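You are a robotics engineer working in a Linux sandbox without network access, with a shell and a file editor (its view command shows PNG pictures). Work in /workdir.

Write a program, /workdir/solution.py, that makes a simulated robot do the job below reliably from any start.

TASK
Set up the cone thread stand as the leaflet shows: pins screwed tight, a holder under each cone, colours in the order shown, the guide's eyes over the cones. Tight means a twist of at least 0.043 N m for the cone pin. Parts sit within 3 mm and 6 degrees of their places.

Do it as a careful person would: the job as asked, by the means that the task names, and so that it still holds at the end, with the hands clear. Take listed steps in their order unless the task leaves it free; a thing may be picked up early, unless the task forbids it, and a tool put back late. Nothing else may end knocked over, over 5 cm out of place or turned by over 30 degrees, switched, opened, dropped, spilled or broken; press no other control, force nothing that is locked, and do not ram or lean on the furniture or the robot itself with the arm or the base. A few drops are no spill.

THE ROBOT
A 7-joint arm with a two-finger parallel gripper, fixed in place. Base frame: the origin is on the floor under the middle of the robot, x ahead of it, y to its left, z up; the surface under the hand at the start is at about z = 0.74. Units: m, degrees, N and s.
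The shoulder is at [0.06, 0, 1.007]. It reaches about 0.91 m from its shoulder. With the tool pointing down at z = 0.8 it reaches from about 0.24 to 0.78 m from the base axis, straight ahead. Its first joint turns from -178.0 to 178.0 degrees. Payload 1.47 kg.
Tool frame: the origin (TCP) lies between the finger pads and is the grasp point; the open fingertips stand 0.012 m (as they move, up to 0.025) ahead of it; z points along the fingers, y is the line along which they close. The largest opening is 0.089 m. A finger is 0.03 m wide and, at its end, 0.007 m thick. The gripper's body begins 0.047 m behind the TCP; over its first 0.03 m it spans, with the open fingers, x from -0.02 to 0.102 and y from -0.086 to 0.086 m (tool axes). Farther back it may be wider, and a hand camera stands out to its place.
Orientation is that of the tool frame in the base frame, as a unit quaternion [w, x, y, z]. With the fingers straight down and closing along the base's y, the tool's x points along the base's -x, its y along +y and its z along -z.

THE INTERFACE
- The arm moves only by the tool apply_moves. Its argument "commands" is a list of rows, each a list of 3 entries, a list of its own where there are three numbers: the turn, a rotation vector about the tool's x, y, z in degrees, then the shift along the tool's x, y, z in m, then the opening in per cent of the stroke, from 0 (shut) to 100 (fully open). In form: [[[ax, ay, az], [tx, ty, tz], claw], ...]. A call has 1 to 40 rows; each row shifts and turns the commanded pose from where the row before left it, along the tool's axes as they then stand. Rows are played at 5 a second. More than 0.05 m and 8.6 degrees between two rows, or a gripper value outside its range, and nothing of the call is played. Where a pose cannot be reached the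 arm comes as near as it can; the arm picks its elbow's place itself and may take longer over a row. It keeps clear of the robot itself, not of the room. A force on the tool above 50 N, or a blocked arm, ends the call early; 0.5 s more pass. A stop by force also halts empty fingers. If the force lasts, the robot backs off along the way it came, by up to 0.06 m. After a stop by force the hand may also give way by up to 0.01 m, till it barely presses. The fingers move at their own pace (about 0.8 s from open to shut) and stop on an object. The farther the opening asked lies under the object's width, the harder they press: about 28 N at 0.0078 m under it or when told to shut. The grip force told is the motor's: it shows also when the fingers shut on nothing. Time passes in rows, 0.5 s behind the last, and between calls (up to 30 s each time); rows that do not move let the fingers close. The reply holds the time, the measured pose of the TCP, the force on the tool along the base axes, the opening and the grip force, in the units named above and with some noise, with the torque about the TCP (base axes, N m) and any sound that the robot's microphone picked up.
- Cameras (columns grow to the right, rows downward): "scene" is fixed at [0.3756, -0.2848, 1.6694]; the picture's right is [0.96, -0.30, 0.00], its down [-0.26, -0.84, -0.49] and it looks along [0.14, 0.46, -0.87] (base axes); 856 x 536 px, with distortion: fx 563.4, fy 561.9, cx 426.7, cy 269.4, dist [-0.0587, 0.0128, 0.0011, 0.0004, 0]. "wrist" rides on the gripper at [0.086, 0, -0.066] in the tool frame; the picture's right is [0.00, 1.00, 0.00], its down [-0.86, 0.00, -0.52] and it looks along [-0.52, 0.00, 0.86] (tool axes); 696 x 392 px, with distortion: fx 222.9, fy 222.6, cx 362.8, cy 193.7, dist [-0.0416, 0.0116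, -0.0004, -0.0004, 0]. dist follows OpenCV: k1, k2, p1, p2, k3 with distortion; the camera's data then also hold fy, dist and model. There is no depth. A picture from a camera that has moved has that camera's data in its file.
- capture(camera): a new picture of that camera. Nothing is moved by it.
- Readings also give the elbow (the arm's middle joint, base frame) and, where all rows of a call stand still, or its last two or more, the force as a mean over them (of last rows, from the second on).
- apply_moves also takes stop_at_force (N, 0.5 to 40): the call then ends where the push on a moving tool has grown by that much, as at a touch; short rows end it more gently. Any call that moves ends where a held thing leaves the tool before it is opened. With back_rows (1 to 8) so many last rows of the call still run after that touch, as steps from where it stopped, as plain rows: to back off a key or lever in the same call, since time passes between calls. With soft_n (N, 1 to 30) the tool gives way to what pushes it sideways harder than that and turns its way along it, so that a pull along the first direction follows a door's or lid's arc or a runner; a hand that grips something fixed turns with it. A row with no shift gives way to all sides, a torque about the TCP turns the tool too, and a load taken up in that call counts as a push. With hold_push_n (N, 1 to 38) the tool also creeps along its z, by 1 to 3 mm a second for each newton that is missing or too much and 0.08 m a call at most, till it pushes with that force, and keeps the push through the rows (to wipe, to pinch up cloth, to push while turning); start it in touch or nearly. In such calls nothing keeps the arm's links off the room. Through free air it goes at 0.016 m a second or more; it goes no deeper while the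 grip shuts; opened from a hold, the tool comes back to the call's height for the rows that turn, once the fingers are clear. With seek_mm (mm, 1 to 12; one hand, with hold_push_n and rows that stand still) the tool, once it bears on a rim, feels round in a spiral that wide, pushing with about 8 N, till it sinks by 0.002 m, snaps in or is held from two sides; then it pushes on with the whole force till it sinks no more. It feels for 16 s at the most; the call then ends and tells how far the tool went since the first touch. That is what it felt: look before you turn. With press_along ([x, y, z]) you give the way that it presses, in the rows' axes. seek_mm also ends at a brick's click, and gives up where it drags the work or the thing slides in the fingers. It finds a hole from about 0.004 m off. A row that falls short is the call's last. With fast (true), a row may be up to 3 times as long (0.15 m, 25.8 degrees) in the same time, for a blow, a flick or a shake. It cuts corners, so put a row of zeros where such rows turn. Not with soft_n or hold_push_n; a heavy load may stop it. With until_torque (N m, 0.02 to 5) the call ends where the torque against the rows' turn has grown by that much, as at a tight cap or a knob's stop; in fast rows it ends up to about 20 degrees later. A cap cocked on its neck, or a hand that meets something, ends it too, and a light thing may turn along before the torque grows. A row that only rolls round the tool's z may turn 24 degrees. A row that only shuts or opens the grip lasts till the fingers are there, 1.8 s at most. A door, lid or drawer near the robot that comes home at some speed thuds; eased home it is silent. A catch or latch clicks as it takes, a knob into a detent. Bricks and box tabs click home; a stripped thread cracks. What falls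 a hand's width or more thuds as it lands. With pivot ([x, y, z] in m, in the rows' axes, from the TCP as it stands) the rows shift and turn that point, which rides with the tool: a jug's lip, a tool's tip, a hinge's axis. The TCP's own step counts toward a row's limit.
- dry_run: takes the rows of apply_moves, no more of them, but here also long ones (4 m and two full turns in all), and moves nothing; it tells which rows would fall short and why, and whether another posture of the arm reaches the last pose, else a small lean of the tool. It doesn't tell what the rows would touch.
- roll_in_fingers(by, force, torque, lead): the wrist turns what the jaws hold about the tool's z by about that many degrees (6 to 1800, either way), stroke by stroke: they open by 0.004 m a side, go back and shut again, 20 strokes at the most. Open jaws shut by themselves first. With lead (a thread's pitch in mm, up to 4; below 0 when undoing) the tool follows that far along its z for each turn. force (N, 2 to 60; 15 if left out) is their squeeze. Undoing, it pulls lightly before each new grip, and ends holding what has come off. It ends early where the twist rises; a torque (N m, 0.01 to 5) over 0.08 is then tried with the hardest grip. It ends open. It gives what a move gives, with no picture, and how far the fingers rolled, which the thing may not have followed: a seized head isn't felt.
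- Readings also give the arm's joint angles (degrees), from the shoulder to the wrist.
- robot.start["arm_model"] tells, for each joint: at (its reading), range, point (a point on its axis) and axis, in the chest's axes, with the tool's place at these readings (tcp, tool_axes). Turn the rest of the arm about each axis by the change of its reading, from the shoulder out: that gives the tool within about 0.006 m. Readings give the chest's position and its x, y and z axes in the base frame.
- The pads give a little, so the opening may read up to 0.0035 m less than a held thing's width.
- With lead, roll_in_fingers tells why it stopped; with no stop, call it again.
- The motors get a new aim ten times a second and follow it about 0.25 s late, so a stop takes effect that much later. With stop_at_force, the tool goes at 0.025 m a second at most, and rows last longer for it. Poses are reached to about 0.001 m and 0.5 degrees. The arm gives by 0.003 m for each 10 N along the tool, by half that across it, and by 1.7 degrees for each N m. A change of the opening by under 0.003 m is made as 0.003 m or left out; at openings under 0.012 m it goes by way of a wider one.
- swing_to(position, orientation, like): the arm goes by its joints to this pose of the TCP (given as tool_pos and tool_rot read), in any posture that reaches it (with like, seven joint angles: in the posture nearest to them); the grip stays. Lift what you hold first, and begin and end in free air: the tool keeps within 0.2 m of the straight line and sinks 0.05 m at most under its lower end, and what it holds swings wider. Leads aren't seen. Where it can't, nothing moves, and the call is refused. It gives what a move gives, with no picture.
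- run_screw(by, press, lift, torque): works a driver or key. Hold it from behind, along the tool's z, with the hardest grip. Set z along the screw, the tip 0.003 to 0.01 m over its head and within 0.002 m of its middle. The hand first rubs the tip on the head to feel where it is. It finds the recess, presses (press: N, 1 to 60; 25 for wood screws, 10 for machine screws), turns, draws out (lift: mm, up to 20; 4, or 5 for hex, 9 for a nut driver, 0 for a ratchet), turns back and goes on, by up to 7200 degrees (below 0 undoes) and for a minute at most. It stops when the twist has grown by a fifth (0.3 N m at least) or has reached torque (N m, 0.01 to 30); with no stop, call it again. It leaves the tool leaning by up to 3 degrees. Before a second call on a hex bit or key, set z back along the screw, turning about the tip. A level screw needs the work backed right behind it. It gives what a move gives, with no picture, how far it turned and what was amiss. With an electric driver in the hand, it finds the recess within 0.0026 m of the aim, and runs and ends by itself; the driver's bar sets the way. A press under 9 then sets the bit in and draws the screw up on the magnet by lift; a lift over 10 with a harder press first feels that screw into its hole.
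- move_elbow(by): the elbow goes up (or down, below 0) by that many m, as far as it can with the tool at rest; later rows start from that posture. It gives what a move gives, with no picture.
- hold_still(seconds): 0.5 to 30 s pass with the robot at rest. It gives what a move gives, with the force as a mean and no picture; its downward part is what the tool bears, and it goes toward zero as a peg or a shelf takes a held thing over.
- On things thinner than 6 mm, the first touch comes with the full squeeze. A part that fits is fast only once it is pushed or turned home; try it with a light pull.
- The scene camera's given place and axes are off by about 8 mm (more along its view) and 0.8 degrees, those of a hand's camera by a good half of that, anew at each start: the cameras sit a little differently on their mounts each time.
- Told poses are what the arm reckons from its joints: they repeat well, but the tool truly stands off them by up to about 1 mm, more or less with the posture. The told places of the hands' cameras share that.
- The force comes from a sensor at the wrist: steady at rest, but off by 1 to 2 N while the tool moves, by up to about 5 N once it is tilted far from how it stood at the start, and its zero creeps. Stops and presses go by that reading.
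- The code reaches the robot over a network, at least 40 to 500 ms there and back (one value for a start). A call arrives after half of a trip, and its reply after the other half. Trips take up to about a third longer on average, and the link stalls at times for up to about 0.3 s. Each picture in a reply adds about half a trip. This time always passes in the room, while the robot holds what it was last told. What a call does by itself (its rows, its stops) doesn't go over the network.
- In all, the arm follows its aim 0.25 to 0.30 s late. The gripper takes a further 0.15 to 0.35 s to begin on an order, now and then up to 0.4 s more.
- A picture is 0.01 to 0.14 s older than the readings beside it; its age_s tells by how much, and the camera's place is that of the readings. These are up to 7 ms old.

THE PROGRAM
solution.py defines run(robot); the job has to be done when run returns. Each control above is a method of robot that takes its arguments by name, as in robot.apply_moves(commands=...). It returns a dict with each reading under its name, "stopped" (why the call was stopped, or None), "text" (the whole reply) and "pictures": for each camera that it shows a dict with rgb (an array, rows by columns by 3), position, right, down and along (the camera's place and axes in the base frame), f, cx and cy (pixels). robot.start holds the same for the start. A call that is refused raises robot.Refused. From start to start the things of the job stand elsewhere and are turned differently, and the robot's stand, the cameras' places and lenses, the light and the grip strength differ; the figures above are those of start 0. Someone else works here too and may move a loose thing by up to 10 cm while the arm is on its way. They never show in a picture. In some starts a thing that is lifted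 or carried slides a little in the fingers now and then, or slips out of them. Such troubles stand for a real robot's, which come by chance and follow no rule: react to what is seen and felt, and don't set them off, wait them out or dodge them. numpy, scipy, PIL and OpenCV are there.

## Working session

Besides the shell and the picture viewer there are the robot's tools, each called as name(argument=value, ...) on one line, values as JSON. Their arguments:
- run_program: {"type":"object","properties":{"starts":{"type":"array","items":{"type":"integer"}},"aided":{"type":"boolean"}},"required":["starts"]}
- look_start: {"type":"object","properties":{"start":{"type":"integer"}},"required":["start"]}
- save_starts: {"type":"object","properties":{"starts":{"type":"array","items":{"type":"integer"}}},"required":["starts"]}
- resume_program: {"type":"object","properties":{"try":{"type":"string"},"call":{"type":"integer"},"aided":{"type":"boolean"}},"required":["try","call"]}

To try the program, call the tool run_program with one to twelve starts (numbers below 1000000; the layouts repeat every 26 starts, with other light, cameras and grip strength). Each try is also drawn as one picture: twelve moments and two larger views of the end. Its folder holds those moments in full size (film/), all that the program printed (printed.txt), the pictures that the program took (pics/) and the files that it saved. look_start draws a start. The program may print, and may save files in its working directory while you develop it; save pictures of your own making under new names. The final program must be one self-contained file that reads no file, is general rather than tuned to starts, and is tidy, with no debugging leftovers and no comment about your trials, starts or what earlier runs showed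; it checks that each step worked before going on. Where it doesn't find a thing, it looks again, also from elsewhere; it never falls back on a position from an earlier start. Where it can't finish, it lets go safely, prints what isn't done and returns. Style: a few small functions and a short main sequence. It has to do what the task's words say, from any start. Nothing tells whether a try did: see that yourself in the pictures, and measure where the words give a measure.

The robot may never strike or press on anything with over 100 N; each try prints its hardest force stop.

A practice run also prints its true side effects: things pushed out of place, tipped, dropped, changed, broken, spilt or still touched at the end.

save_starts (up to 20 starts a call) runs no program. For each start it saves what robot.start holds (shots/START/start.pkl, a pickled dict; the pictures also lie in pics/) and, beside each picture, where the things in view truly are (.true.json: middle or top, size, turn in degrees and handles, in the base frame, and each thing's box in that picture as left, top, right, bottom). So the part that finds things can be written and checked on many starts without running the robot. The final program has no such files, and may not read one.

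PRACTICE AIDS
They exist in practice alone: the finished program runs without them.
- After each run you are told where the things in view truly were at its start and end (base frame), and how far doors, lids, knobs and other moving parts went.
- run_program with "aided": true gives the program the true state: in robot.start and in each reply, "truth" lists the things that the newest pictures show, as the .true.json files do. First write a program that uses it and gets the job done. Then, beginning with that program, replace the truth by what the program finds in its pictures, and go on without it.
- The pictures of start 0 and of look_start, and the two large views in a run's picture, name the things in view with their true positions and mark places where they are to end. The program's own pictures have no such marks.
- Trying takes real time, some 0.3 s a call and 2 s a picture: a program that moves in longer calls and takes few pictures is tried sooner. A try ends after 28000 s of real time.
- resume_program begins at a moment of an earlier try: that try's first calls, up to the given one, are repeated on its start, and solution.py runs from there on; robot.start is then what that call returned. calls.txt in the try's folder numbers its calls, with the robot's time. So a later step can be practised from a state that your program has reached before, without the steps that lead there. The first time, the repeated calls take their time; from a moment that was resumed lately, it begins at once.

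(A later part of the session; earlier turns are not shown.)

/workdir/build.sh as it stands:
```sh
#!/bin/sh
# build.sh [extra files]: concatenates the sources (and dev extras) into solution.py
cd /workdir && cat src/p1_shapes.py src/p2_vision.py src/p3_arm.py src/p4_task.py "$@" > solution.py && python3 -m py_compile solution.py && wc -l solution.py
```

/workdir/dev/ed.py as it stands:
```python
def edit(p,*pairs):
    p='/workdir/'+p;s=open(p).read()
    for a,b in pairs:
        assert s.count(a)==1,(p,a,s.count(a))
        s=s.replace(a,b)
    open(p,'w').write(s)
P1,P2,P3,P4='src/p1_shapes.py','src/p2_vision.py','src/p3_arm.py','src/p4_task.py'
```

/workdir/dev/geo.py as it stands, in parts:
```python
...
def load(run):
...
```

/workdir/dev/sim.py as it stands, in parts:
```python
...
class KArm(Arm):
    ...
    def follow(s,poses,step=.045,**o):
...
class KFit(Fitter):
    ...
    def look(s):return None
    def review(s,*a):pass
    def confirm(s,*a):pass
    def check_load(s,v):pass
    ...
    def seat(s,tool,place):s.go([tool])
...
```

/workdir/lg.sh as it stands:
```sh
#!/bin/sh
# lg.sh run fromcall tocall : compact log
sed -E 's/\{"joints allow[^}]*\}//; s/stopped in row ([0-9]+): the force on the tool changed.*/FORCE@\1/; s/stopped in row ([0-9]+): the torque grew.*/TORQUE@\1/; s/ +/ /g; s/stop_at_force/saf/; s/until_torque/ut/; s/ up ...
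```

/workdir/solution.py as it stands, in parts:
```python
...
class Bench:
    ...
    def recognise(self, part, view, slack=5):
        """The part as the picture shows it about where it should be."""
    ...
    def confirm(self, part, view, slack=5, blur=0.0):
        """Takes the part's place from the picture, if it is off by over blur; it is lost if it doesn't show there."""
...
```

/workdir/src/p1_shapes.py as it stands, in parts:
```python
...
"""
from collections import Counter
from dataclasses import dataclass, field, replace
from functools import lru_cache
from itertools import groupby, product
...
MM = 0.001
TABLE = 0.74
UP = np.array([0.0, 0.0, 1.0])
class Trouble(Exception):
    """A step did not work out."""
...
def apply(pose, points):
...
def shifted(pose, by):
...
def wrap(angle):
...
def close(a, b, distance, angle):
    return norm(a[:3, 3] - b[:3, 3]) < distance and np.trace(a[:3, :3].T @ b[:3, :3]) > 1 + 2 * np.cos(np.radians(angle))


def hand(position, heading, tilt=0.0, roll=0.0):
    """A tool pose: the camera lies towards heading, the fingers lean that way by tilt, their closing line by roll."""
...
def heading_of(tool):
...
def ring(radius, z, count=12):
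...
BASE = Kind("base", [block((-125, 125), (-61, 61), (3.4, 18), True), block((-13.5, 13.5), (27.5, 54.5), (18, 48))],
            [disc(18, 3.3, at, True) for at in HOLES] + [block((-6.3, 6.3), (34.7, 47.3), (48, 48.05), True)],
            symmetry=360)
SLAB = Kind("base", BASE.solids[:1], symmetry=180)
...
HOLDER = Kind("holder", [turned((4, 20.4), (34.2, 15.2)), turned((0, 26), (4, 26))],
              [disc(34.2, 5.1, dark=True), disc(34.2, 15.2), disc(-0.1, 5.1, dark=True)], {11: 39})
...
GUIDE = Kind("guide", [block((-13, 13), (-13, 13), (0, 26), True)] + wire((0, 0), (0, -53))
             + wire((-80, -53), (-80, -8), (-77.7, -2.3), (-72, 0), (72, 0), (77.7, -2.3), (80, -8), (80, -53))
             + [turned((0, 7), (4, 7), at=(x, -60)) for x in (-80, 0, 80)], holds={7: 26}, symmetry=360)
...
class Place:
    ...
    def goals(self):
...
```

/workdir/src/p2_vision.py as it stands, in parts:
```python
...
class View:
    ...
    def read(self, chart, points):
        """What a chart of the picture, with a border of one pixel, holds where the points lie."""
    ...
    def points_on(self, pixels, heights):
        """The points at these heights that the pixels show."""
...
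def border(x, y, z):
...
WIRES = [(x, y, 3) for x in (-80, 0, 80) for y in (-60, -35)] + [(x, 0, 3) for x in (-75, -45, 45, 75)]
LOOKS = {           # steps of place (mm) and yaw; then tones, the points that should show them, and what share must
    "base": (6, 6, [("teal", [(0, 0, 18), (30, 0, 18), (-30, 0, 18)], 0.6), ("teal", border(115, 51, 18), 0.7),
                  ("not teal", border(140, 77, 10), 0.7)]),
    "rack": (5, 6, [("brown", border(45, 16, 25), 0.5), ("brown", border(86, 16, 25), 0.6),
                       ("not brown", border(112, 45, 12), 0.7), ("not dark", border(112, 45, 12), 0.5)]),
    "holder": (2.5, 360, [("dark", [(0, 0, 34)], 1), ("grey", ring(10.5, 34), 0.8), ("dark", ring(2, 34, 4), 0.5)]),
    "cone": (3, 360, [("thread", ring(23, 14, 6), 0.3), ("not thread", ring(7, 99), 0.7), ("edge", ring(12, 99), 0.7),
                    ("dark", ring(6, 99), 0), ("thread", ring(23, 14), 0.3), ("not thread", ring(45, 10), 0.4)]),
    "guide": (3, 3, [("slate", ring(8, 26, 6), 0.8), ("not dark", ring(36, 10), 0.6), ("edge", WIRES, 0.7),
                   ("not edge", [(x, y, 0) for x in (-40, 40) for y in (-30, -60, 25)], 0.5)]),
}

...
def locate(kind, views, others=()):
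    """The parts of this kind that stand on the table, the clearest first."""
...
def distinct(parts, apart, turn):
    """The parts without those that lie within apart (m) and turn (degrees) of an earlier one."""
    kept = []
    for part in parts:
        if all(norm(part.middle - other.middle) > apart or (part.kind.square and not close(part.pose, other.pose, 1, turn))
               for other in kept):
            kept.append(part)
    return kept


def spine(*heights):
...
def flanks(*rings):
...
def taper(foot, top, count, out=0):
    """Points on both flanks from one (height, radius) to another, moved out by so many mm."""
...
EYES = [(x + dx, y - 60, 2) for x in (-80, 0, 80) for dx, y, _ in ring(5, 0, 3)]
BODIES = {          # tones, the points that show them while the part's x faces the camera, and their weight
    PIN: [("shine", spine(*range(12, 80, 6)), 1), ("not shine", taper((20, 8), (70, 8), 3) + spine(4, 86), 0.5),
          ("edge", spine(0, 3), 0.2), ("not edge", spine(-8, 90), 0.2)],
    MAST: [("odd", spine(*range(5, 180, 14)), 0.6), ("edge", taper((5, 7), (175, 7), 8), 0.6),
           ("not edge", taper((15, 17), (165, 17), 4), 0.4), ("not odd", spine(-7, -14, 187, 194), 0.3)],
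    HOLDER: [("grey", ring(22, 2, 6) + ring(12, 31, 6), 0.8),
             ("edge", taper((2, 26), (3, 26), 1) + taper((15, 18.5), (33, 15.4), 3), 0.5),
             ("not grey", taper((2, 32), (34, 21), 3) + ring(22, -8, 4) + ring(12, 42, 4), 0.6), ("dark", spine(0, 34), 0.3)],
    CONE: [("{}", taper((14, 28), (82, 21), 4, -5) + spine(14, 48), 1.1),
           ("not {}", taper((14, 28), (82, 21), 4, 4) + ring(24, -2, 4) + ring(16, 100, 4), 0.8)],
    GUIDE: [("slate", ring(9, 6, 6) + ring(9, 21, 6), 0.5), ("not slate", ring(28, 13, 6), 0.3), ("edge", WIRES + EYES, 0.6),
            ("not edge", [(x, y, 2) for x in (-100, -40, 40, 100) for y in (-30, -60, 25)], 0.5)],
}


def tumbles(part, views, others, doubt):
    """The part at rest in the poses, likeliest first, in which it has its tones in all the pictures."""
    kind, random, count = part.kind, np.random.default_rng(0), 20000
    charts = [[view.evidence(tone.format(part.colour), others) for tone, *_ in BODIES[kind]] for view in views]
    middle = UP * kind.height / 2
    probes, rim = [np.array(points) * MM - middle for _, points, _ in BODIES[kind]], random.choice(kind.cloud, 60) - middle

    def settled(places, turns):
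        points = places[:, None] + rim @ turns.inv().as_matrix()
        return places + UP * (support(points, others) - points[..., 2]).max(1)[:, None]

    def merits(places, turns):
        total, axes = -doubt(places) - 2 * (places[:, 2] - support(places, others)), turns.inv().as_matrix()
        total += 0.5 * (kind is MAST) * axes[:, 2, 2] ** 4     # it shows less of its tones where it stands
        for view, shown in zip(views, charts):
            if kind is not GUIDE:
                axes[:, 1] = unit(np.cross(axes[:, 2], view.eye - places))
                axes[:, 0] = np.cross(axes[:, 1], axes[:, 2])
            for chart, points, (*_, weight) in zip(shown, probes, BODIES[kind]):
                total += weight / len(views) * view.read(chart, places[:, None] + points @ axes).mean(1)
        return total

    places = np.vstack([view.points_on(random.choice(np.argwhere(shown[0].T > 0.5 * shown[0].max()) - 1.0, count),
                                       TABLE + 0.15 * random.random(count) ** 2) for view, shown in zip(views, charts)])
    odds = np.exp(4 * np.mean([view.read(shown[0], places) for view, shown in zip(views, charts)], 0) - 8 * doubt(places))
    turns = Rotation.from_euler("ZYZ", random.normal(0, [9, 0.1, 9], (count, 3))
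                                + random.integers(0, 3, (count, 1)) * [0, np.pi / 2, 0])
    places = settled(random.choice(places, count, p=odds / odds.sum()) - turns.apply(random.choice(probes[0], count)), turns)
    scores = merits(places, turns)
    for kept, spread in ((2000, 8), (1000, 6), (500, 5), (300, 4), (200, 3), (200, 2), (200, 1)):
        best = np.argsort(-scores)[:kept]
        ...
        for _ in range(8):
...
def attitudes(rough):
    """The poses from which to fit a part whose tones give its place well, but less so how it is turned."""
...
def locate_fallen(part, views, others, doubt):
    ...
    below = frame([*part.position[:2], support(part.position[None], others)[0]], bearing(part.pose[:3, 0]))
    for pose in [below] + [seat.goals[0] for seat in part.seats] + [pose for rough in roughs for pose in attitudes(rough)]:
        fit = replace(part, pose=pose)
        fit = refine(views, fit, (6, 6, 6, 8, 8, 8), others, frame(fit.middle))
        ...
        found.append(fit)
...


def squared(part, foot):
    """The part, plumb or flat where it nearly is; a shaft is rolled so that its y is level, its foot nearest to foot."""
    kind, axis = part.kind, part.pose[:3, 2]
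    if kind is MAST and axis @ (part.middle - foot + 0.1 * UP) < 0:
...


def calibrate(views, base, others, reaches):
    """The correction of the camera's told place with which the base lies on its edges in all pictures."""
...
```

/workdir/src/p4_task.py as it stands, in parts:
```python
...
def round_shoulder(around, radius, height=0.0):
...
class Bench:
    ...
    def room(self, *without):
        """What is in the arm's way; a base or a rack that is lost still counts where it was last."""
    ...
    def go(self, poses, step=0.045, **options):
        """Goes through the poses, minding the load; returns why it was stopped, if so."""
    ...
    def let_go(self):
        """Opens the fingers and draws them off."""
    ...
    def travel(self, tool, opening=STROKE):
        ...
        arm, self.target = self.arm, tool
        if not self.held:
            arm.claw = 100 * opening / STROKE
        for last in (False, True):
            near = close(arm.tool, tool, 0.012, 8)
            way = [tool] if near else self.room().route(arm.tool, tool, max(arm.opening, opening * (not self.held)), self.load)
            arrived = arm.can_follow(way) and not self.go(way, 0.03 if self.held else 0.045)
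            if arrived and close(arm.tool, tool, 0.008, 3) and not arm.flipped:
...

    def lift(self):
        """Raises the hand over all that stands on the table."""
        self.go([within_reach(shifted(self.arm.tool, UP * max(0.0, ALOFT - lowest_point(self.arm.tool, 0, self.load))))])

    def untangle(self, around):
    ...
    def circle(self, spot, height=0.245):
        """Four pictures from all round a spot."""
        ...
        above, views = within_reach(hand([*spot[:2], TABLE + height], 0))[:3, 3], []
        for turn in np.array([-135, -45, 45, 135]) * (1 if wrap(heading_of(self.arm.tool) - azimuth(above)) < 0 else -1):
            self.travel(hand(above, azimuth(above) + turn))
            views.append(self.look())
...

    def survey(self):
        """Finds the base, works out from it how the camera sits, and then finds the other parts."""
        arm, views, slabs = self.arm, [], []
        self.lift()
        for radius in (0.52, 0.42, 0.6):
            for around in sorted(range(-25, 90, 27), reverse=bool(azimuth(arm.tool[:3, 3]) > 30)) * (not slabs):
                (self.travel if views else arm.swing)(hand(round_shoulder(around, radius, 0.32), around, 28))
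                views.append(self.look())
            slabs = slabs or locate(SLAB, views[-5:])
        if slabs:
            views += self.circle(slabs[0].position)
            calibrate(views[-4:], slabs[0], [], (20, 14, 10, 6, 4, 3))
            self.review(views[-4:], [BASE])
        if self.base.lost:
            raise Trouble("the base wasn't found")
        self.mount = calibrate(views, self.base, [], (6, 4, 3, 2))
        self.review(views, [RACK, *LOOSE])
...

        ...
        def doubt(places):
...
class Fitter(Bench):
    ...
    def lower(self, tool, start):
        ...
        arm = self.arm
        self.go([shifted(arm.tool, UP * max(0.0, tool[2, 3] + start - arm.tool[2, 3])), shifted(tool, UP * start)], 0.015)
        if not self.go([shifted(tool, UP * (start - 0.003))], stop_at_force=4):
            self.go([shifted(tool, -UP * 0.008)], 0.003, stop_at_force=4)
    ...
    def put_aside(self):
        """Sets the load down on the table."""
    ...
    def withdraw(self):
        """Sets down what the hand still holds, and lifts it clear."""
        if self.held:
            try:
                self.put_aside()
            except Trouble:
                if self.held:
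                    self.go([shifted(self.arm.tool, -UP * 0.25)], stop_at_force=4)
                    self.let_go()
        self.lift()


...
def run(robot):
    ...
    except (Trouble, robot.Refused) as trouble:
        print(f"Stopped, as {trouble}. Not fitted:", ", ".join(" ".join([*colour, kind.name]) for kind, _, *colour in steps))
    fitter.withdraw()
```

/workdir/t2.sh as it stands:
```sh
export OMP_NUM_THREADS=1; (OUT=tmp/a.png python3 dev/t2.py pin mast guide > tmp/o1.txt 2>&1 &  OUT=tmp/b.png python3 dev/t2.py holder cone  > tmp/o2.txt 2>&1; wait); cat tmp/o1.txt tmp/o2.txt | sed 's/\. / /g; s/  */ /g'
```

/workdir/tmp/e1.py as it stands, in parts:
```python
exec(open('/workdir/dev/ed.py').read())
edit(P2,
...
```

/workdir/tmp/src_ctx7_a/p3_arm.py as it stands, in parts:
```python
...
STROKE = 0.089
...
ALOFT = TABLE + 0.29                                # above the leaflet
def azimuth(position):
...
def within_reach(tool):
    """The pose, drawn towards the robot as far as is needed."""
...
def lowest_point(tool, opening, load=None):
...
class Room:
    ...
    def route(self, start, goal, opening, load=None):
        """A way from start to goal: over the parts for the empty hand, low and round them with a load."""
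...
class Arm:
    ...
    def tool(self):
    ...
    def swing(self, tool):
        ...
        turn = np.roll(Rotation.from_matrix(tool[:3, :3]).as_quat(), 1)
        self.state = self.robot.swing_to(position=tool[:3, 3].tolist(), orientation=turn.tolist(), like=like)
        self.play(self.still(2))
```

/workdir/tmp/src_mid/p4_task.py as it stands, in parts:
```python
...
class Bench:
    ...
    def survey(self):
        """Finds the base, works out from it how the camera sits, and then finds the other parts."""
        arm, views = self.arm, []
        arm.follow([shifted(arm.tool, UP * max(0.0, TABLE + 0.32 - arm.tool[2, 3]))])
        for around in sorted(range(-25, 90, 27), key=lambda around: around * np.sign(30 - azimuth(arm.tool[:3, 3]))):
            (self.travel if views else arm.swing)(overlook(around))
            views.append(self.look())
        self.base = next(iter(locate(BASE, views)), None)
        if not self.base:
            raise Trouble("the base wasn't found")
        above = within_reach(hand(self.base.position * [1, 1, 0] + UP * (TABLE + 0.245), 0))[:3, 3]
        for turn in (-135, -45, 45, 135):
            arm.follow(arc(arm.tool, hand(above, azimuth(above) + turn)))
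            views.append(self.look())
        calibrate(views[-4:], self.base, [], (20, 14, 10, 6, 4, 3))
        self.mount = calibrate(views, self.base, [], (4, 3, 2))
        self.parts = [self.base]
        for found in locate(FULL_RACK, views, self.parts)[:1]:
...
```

View /workdir/tmp/v.png

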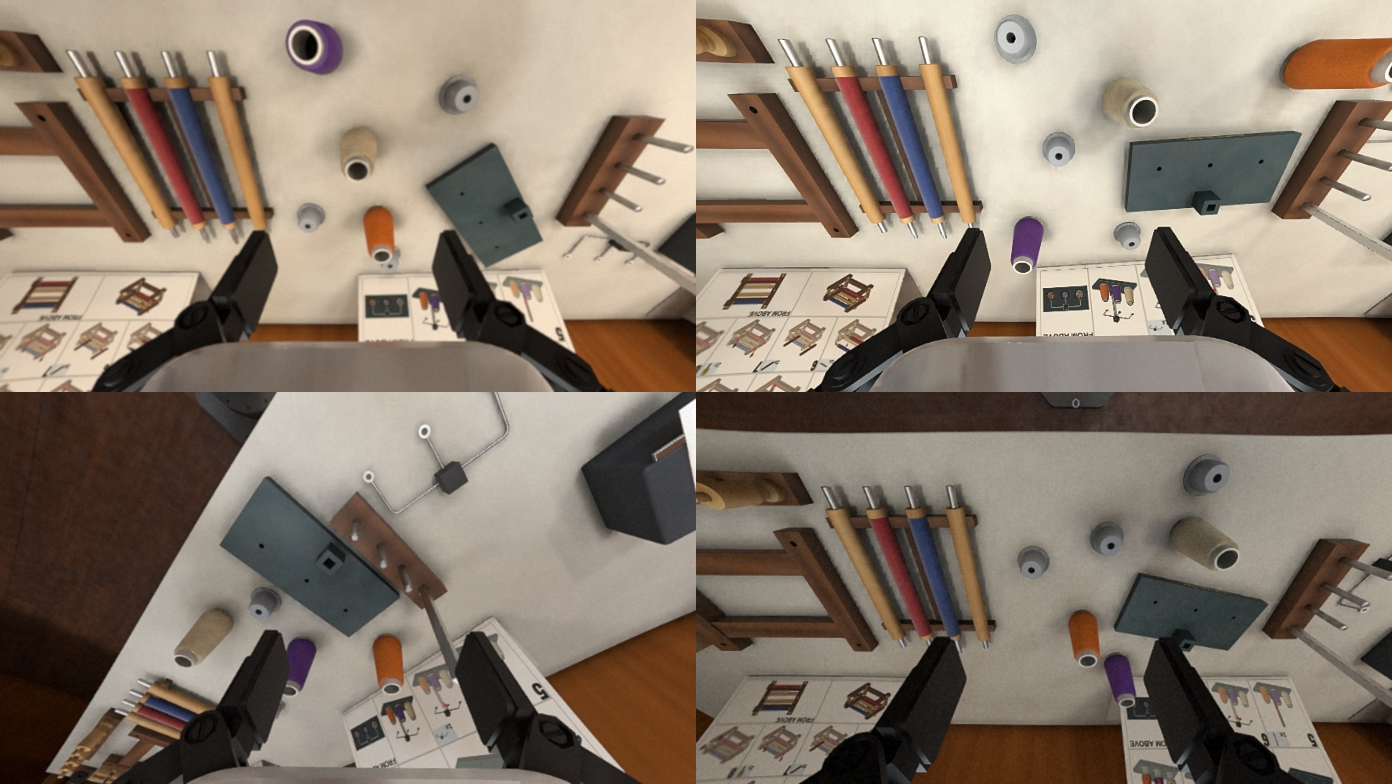

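```bash
cd /workdir && python3 - <<'EOF'
import pickle,numpy as np
np.set_printoptions(precision=2,suppress=True,linewidth=200)
R=[]
for s in [*range(27),*range(1000,1060)]:
    st=pickle.load(open(f'/workdir/shots/{s}/start.pkl','rb'));J=np.array(st['joint angles']);R.append([*st['chest position'],*st['tool_rot']])
    if abs(J[2])>25 or abs(J[4])>40 or st['tool_pos'][0]<.2 or st['tool_pos'][1]<-.1:print(s,np.array(st['tool_pos']),J.round().astype(int),'elbow',np.array(st['elbow']))
R=np.array(R);print(R.min(0),R.max(0))
EOF
for s in 029_start7 030_start20 029_start2; do ./lg.sh $s 0 4 160 | head -6; done
```

```text
1 [ 0.43 -0.04  1.07] [  75  -47  -53  117  -36   94 -151] elbow [ 0.05 -0.2   1.23]
3 [0.43 0.03 1.02] [  81  -46  -56  125  -37   87 -142] elbow [ 0.07 -0.2   1.23]
4 [ 0.5  -0.01  0.99] [  94  -52  -71  116  -48   87 -144] elbow [ 0.12 -0.21  1.2 ]
6 [0.1  0.48 1.02] [ 84   1   1 106   0  73 -95] elbow [0.07 0.06 1.3 ]
7 [0.48 0.01 1.  ] [  84  -39  -67  121  -36   79 -149] elbow [ 0.09 -0.17  1.25]
9 [ 0.45 -0.1   1.02] [-100  -47   62  119   40   88  131] elbow [0.14 0.19 1.22]
10 [0.1  0.41 1.04] [ 84 -13   0 118   0  75 -96] elbow [ 0.06 -0.02  1.3 ]
12 [0.4  0.12 1.05] [  72  -33  -40  126  -21   81 -140] elbow [ 0.05 -0.13  1.28]
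13 [ 0.46 -0.06  1.07] [-94 -44  59 113  37  92 138] elbow [0.12 0.18 1.24]
14 [ 0.46 -0.07  1.05] [-97 -47  60 116  40  92 135] elbow [0.13 0.19 1.23]
15 [0.47 0.09 1.01] [  93  -36  -66  120  -33   78 -140] elbow [ 0.12 -0.15  1.26]
16 [ 0.46 -0.08  1.09] [-97 -43  58 109  36  96 136] elbow [0.13 0.17 1.24]
19 [ 0.42 -0.17  1.04] [-42 -16  15 120   4  75 151] elbow [0.05 0.03 1.3 ]
20 [0.45 0.09 1.02] [  94  -42  -62  121  -36   83 -135] elbow [ 0.12 -0.17  1.24]
24 [0.46 0.08 1.  ] [  92  -43  -64  124  -38   81 -137] elbow [ 0.11 -0.18  1.24]
25 [ 0.46 -0.08  1.09] [-98 -44  59 110  36  96 136] elbow [0.13 0.17 1.24]
1001 [ 0.46 -0.06  1.02] [-96 -49  62 119  42  89 135] elbow [0.13 0.2  1.22]
1002 [0.36 0.12 1.09] [  68  -36  -32  123  -18   89 -138] elbow [ 0.03 -0.14  1.27]
1004 [ 0.36 -0.1   1.08] [-29 -32   7 126   4  85 157] elbow [-0.03  0.06  1.28]
1005 [ 0.45 -0.1   1.01] [-100  -47   64  122   41   86  130] elbow [0.14 0.19 1.22]
1007 [ 0.46 -0.07  1.01] [-97 -50  63 121  43  88 133] elbow [0.13 0.2  1.21]
1008 [0.09 0.46 1.05] [ 85  -4   2 108   0  76 -93] elbow [0.06 0.03 1.3 ]
1009 [0.46 0.06 1.01] [  91  -44  -63  121  -39   84 -139] elbow [ 0.11 -0.19  1.23]
1013 [0.44 0.09 1.02] [  88  -41  -58  124  -34   82 -136] elbow [ 0.1  -0.17  1.25]
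1014 [ 0.4  -0.24  1.05] [-41 -12   5 117   1  75 144] elbow [0.06 0.01 1.3 ]
1015 [0.42 0.1  1.08] [  88  -40  -50  117  -30   91 -135] elbow [ 0.1  -0.16  1.25]
1016 [-0.06  0.52  1.06] [102  11   0  88   0  80 -78] elbow [0.04 0.11 1.28]
1017 [ 0.48 -0.16  1.04] [-55  -8  32 113   4  74 155] elbow [0.08 0.01 1.3 ]
1020 [-0.06  0.49  1.  ] [104   5   0 105   0  70 -76] elbow [0.04 0.07 1.3 ]
1023 [0.39 0.01 1.06] [  55  -40  -39  128  -24   86 -155] elbow [-0.   -0.15  1.26]
1027 [0.19 0.35 1.07] [  68  -20    1  120    0   80 -111] elbow [ 0.04 -0.05  1.3 ]
1029 [0.4  0.18 1.01] [  64  -22  -32  128  -12   72 -142] elbow [ 0.05 -0.07  1.3 ]
1030 [ 0.46 -0.05  1.05] [-92 -46  60 115  38  91 139] elbow [0.11 0.19 1.23]
1031 [ 0.5  -0.02  1.  ] [  95  -52  -71  114  -49   89 -144] elbow [ 0.13 -0.22  1.2 ]
1034 [0.37 0.14 1.07] [  59  -31  -26  126  -13   83 -142] elbow [ 0.02 -0.11  1.28]
1036 [0.4  0.07 1.09] [  81  -44  -46  119  -30   94 -138] elbow [ 0.07 -0.18  1.24]
1038 [0.38 0.09 1.09] [  89  -49  -45  120  -33   98 -129] elbow [ 0.09 -0.2   1.23]
1039 [0.46 0.01 1.01] [  87   62 -118  120   52   97  137] elbow [0.12 0.24 1.17]
1040 [0.39 0.17 1.01] [  66  -27  -34  131  -15   72 -139] elbow [ 0.05 -0.1   1.29]
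1042 [0.02 0.43 1.09] [ 94 -10   0 108   0  82 -85] elbow [0.06 0.   1.3 ]
1043 [0.17 0.42 0.99] [  73   -7    2  121    0   66 -105] elbow [0.06 0.01 1.3 ]
1044 [ 0.45 -0.04  1.07] [  78  -45  -58  114  -37   92 -153] elbow [ 0.06 -0.19  1.23]
1046 [0.37 0.13 1.08] [  69  -35  -33  124  -18   87 -138] elbow [ 0.04 -0.13  1.27]
1047 [0.44 0.1  1.04] [  90  -37  -58  119  -31   84 -138] elbow [ 0.11 -0.15  1.26]
1048 [0.4  0.11 1.07] [  82  -39  -46  120  -27   89 -136] elbow [ 0.08 -0.16  1.26]
1049 [ 0.45 -0.1   1.04] [-99 -44  61 116  37  89 132] elbow [0.13 0.18 1.24]
1050 [0.43 0.14 1.  ] [  94  -36  -60  125  -31   77 -132] elbow [ 0.12 -0.15  1.26]
1051 [0.4  0.04 1.07] [  80  -51  -47  124  -34   95 -138] elbow [ 0.06 -0.21  1.22]
1052 [ 0.38 -0.1   1.08] [-91 -51  46 122  34  98 126] elbow [0.1  0.2  1.22]
1053 [0.46 0.03 1.  ] [  85  -43  -62  124  -38   82 -143] elbow [ 0.09 -0.19  1.24]
1054 [0.44 0.14 1.01] [  95  -34  -61  123  -30   77 -134] elbow [ 0.12 -0.14  1.27]
1055 [0.09 0.38 1.04] [ 84 -18   1 124   0  74 -95] elbow [ 0.05 -0.04  1.3 ]
1057 [ 0.46 -0.03  1.  ] [  81   62 -117  122   53   95  131] elbow [0.14 0.24 1.16]
1058 [0.11 0.35 1.03] [ 81 -24   0 130   0  75 -98] elbow [ 0.05 -0.07  1.29]
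[-0.   -0.    1.01 -0.   -0.    1.   -0.  ] [0.   0.   1.01 0.   0.   1.   0.  ]
 0.0 #0 survey
 0.0 #1 . 4 [ 477.7 5.3 1055.1] h180.0 t0.0 F [-0.6 0.2 -0.7] M-0.010 w88.8 g0 J84,-38,-62,113,-33,87,-151 e175 
 1.5 #2 . swing 0 [ 531. -220.1 1059.8] h-24.9 t28.0 F [-0.1 -0.6 0.9] M0.040 w88.8 g0 J9,-14,-31,124,-12,40,8 e37 
 5.5 #3 . 2 [ 531.1 -219.8 1059.9] h-24.8 t27.9 F [-0.1 -0.7 1. ] M0.040 w88.8 g0 J9,-14,-31,124,-12,40,8 e38 
 0.0 #0 survey
 0.0 #1 . 3 [ 453.5 93.9 1055. ] h180.0 t-0.1 F [0.1 0.3 0. ] M0.010 w88.8 g0 J95,-40,-60,115,-34,88,-136 e186 
 1.2 #2 . swing 0 [ 531.1 -220. 1059.7] h-24.8 t27.9 F [-0.8 -0.1 0.2] M0.040 w88.8 g0 J8,-14,-30,124,-11,40,8 e37 
 4.8 #3 . 2 [ 531. -220. 1060.] h-24.7 t27.9 F [-0.5 0.2 0.6] M0.020 w88.8 g0 J8,-14,-31,124,-11,40,8 e37 
 0.0 #0 survey
 0.0 #1 . 3 [ 405.7 323.9 1083.5] h180.0 t0.0 F [0. 0. 0.] M0.000 w88.8 g0 J43,-1,0,99,0,82,-137 e1 
 1.2 #2 . swing 0 [ 122.8 516.7 1060.2] h83.2 t28.1 F [-0.1 0. 0. ] M0.000 w88.8 g0 J48,-14,32,124,13,40,-9 e40 
 4.6 #3 . 2 [ 123.3 516.7 1060.2] h83.2 t27.9 F [-0.1 -0.2 0.2] M-0.010 w88.8 g0 J48,-14,32,124,13,40,-9 e38 
```

```bash
cd /workdir && cat > tmp/e.py <<'EOF'
exec(open('/workdir/dev/ed.py').read())
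edit(P1,
('''    return norm(a[:3, 3] - b[:3, 3]) < distance and np.trace(a[:3, :3].T @ b[:3, :3]) > 1 + 2 * np.cos(np.radians(angle))
''','''    """Whether two poses are within this distance and angle of each other."""
    cosine = (np.trace(a[:3, :3].T @ b[:3, :3]) - 1) / 2
    return norm(a[:3, 3] - b[:3, 3]) < distance and cosine > np.cos(np.radians(angle))
'''))
edit(P2,
('''    "base": (6, 6, [("teal", [(0, 0, 18), (30, 0, 18), (-30, 0, 18)], 0.6), ("teal", border(115, 51, 18), 0.7),
                  ("not teal", border(140, 77, 10), 0.7)]),
    "rack": (5, 6, [("brown", border(45, 16, 25), 0.5), ("brown", border(86, 16, 25), 0.6),
                       ("not brown", border(112, 45, 12), 0.7), ("not dark", border(112, 45, 12), 0.5)]),
''','''    "base": (6, 6, [("teal", [(0, 0, 18), (30, 0, 18), (-30, 0, 18)], 0.6), ("teal", border(115, 51, 18), 0.7),
                    ("not teal", border(140, 77, 10), 0.7)]),
    "rack": (5, 6, [("brown", border(45, 16, 25), 0.5), ("brown", border(86, 16, 25), 0.6),
                    ("not brown", border(112, 45, 12), 0.7), ("not dark", border(112, 45, 12), 0.5)]),
'''),
('''
                    ("dark", ring(6, 99), 0), ("thread"''','''
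                      ("dark", ring(6, 99), 0), ("thread"'''),
('''
                   ("not edge", [(x, y, 0) for''','''
                     ("not edge", [(x, y, 0) for'''),
('''    kept = []
    for part in parts:
        if all(norm(part.middle - other.middle) > apart or (part.kind.square and not close(part.pose, other.pose, 1, turn))
               for other in kept):
            kept.append(part)
''','''    kept = []
    for part in parts:
        near = [other for other in kept if norm(part.middle - other.middle) <= apart]
        if not any(close(part.pose, other.pose, 1, turn) or not part.kind.square for other in near):
            kept.append(part)
'''),
('''    HOLDER: [("grey", ring(22, 2, 6) + ring(12, 31, 6), 0.8),
             ("edge", taper((2, 26), (3, 26), 1) + taper((15, 18.5), (33, 15.4), 3), 0.5),
             ("not grey", taper((2, 32), (34, 21), 3) + ring(22, -8, 4) + ring(12, 42, 4), 0.6), ("dark", spine(0, 34), 0.3)],
''','''    HOLDER: [("grey", ring(22, 2, 6) + ring(12, 31, 6), 0.8), ("dark", spine(0, 34), 0.3),
             ("edge", flanks((2, 26)) + taper((15, 18.5), (33, 15.4), 3), 0.5),
             ("not grey", taper((2, 32), (34, 21), 3) + ring(22, -8, 4) + ring(12, 42, 4), 0.6)],
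'''),
('''    GUIDE: [("slate", ring(9, 6, 6) + ring(9, 21, 6), 0.5), ("not slate", ring(28, 13, 6), 0.3), ("edge", WIRES + EYES, 0.6),
''','''    GUIDE: [("slate", ring(9, 6, 6) + ring(9, 21, 6), 0.5), ("not slate", ring(28, 13, 6), 0.3),
            ("edge", WIRES + EYES, 0.6),
'''),
('''    probes, rim = [np.array(points) * MM - middle for _, points, _ in BODIES[kind]], random.choice(kind.cloud, 60) - middle
''','''    probes = [np.array(points) * MM - middle for _, points, _ in BODIES[kind]]
    rim = random.choice(kind.cloud, 60) - middle
'''),
('''    places = np.vstack([view.points_on(random.choice(np.argwhere(shown[0].T > 0.5 * shown[0].max()) - 1.0, count),
                                       TABLE + 0.15 * random.random(count) ** 2) for view, shown in zip(views, charts)])
    odds = np.exp(4 * np.mean([view.read(shown[0], places) for view, shown in zip(views, charts)], 0) - 8 * doubt(places))
    turns = Rotation.from_euler("ZYZ", random.normal(0, [9, 0.1, 9], (count, 3))
                                + random.integers(0, 3, (count, 1)) * [0, np.pi / 2, 0])
    places = settled(random.choice(places, count, p=odds / odds.sum()) - turns.apply(random.choice(probes[0], count)), turns)
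''','''    places = toned_points(views, [shown[0] for shown in charts], doubt, random, count)
    turns = Rotation.from_euler("ZYZ", random.normal(0, [9, 0.1, 9], (count, 3))
                                + random.integers(0, 3, (count, 1)) * [0, np.pi / 2, 0])
    places = settled(places - turns.apply(random.choice(probes[0], count)), turns)
'''),
('''def tumbles(part, views, others, doubt):
''','''def toned_points(views, charts, doubt, random, count):
    """Points over the table, drawn the more often the more of the views' charts have their tone there."""
    points = []
    for view, chart in zip(views, charts):
        pixels = np.argwhere(chart.T >= chart.max() - abs(chart.max()) / 2) - 1.0
        points.append(view.points_on(random.choice(pixels, count), TABLE + 0.15 * random.random(count) ** 2))
    points = np.vstack(points)
    odds = np.exp(4 * np.mean([view.read(chart, points) for view, chart in zip(views, charts)], 0) - 8 * doubt(points))
    return random.choice(points, count, p=odds / odds.sum())


def tumbles(part, views, others, doubt):
'''),
('''    for pose in [below] + [seat.goals[0] for seat in part.seats] + [pose for rough in roughs for pose in attitudes(rough)]:
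''','''    for pose in [below] + [seat.goals[0] for seat in part.seats] + sum(map(attitudes, roughs), []):
'''),
('''    """The part, plumb or flat where it nearly is; a shaft is rolled so that its y is level, its foot nearest to foot."""
''','''    """The part, plumb or flat where it nearly is, with its y level; the mast stands on its end nearest to foot."""
'''))
edit(P3,
('''        self.state = self.robot.swing_to(position=tool[:3, 3].tolist(), orientation=turn.tolist(), like=like)
''','''        try:
            self.state = self.robot.swing_to(position=tool[:3, 3].tolist(), orientation=turn.tolist(), like=like)
        except self.robot.Refused:
            raise Trouble("the arm can't swing to its place") from None
'''))
edit(P4,
('''        if not self.held:
            arm.claw = 100 * opening / STROKE
        for last in (False, True):
            near = close(arm.tool, tool, 0.012, 8)
            way = [tool] if near else self.room().route(arm.tool, tool, max(arm.opening, opening * (not self.held)), self.load)
''','''        if not self.held:
            arm.claw = 100 * opening / STROKE
        for last in (False, True):
            near, widest = close(arm.tool, tool, 0.012, 8), max(arm.opening, 0 if self.held else opening)
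            way = [tool] if near else self.room().route(arm.tool, tool, widest, self.load)
'''),
('''        self.go([within_reach(shifted(self.arm.tool, UP * max(0.0, ALOFT - lowest_point(self.arm.tool, 0, self.load))))])
''','''        rise = ALOFT - lowest_point(self.arm.tool, 0, self.load)
        self.go([within_reach(shifted(self.arm.tool, UP * max(0.0, rise)))])
'''),
('''        for turn in np.array([-135, -45, 45, 135]) * (1 if wrap(heading_of(self.arm.tool) - azimuth(above)) < 0 else -1):
''','''        for turn in sorted((-135, -45, 45, 135), reverse=bool(wrap(heading_of(self.arm.tool) - azimuth(above)) > 0)):
'''),
('''        arm, views, slabs = self.arm, [], []
        self.lift()
        for radius in (0.52, 0.42, 0.6):
            for around in sorted(range(-25, 90, 27), reverse=bool(azimuth(arm.tool[:3, 3]) > 30)) * (not slabs):
                (self.travel if views else arm.swing)(hand(round_shoulder(around, radius, 0.32), around, 28))
                views.append(self.look())
            slabs = slabs or locate(SLAB, views[-5:])
        if slabs:
            views += self.circle(slabs[0].position)
            calibrate(views[-4:], slabs[0], [], (20, 14, 10, 6, 4, 3))
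            self.review(views[-4:], [BASE])
        if self.base.lost:
            raise Trouble("the base wasn't found")
''','''        arm, views = self.arm, []
        self.lift()
        for radius, height in ((0.52, 0.245), (0.42, 0.27), (0.6, 0.3)):
            for around in sorted(range(-25, 90, 27), reverse=bool(azimuth(arm.tool[:3, 3]) > 30)):
                (self.travel if views else arm.swing)(hand(round_shoulder(around, radius, 0.32), around, 28))
                views.append(self.look())
            for slab in locate(SLAB, views[-5:])[:1]:
                views += self.circle(slab.position, height)
                calibrate(views[-4:], slab, [], (20, 14, 10, 6, 4, 3))
                self.review(views[-4:], [BASE])
            if not self.base.lost:
                break
        else:
            raise Trouble("the base wasn't found")
'''),
('''        self.go([shifted(arm.tool, UP * max(0.0, tool[2, 3] + start - arm.tool[2, 3])), shifted(tool, UP * start)], 0.015)
''','''        rise = max(0.0, tool[2, 3] + start - arm.tool[2, 3])
        self.go([shifted(arm.tool, UP * rise), shifted(tool, UP * start)], 0.015)
'''),
('''        """Sets down what the hand still holds, and lifts it clear."""
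        if self.held:
            try:
                self.put_aside()
            except Trouble:
                if self.held:
                    self.go([shifted(self.arm.tool, -UP * 0.25)], stop_at_force=4)
                    self.let_go()
        self.lift()
''','''        """Sets down what the hand still holds, if need be straight below, and lifts the hand clear."""
        with suppress(Trouble, self.arm.robot.Refused):
            if self.held:
                self.put_aside()
        if self.held:
            self.arm.follow([shifted(self.arm.tool, -UP * 0.35)], stop_at_force=4)
            self.let_go()
        self.lift()
'''),
('''        print(f"Stopped, as {trouble}. Not fitted:", ", ".join(" ".join([*colour, kind.name]) for kind, _, *colour in steps))
''','''        left = ", ".join(" ".join([*colour, kind.name]) for kind, _, *colour in steps)
        print(f"Stopped, as {trouble}. Not fitted: {left}.")
'''))
edit(P1,('''from collections import Counter
''','''from collections import Counter
from contextlib import suppress
'''))
EOF
python3 tmp/e.py && ./build.sh && awk 'length>120{print FILENAME":"FNR": "length": "$0}' src/*.py; sed -i 's/def confirm(s,\*a):pass/def confirm(s,*a,**k):pass/' dev/sim.py; export OMP_NUM_THREADS=1; (python3 dev/sim.py 1 2 3 9 > tmp/oa.txt 2>&1 & python3 dev/sim.py 13 18 21 8 > tmp/ob.txt 2>&1; wait); cat tmp/oa.txt tmp/ob.txt | cut -c1-260; sh t2.sh | grep -v '^ok' | cut -c1-150
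```

```text
1531 solution.py
1 P15:2/6~120t15 P:2/9~280 P15:3/15~280 H15:3/12 H:2/12 H:2/12 C15:2/12 C:2/12 C:2/12 M30:3/15 G:4/23 | gap 23 pin reach 6 pin bend 28 cpu 30
2 P:2/6~280 P:2/9~280 P15:3/15~180 H:2/12 H:2/12 H15:3/12 C:1/12 C:2/12 C15:2/12 M30:3/8 G:2/23 | gap 20 guide reach 8 pin bend 28 cpu 28
3 P:2/6~280 P:2/9~280 P15:3/15~280 H15:2/12 H:2/12 H:3/12 C:1/12 C:1/12 C15:2/12 M30:3/8 G60s:18/23 | gap 20 pin reach 13 mast bend 27 cpu 29
9 P15:3/6~110t15 P15:3/6~40t15 P15:3/15~280t15 H15:3/12 H:3/12 H:3/12 C15:3/12 C:2/12 C:1/12 M15:2/15 G30:4/23 | gap 20 cream cone reach 10 pin bend 21 cpu 30
13 P:2/6~280 P:2/8~280 P15:3/15~280 H:2/12 H:2/12 H15:3/12 C15:2/12 C:1/12 C15:2/12 M30:3/8 G30:4/23 | gap 21 pin reach 19 pin bend 24 cpu 28
18 P:2/6~280 P:2/9~280 P15:3/15~280 H:2/12 H:2/12 H15:3/12 C:1/12 C:1/15 C:1/12 M30:4/8 G30:5/23 | gap 21 cream cone reach 12 guide bend 22 cpu 28
21 P:2/6~280 P:2/9~280 P15:3/15~160t8 H:2/12 H:3/12 H15:3/12 C:1/12 C:1/12 C15:2/12 M30:3/8 G45s:10/15>table45 G:2/23 | gap 21 holder reach 5 pin bend 9 cpu 35
8 P:2/6~280 P:2/9~280 P15:3/15~280 H:2/12 H:2/12 H:2/12 C:2/12 C:1/12 C:1/12 M15:2/15 G45:13/23 | gap 20 purple cone reach 15 guide bend 11 cpu 31
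BAD 16.1 cone 95 fallen | -0.00 [-130 332 28.] 0 y0 2s
BAD 16.2 cone 0 fallen | 0.77 [ 38 55 -26.] 97 y3 6s
```

```bash
cd /workdir && export OMP_NUM_THREADS=1; grep -c '^ok' tmp/o1.txt tmp/o2.txt; mv src tmp/src_new && cp -r tmp/src_ctx7_a src && OUT=tmp/b.png python3 dev/t2.py cone 2>&1 | grep -v '^ok' | cut -c1-150; rm -r src && mv tmp/src_new src && ./build.sh && grep -c toned_points solution.py && python3 -c "import ast;ast.parse(open('/workdir/solution.py').read())"
```

```text
tmp/o1.txt:19
tmp/o2.txt:11
BAD 16.1 cone 95 fallen | -0.00 [-129.  333.   28.] 6 y-156 2s
BAD 16.2 cone 0 fallen | 0.80 [ 39.  55. -25.] 97 y3 6s
1531 solution.py
2
```

```bash
cd /workdir && ./build.sh dev/hook.py && cp -r src tmp/src_ctx7_b
```

```text
1610 solution.py
```

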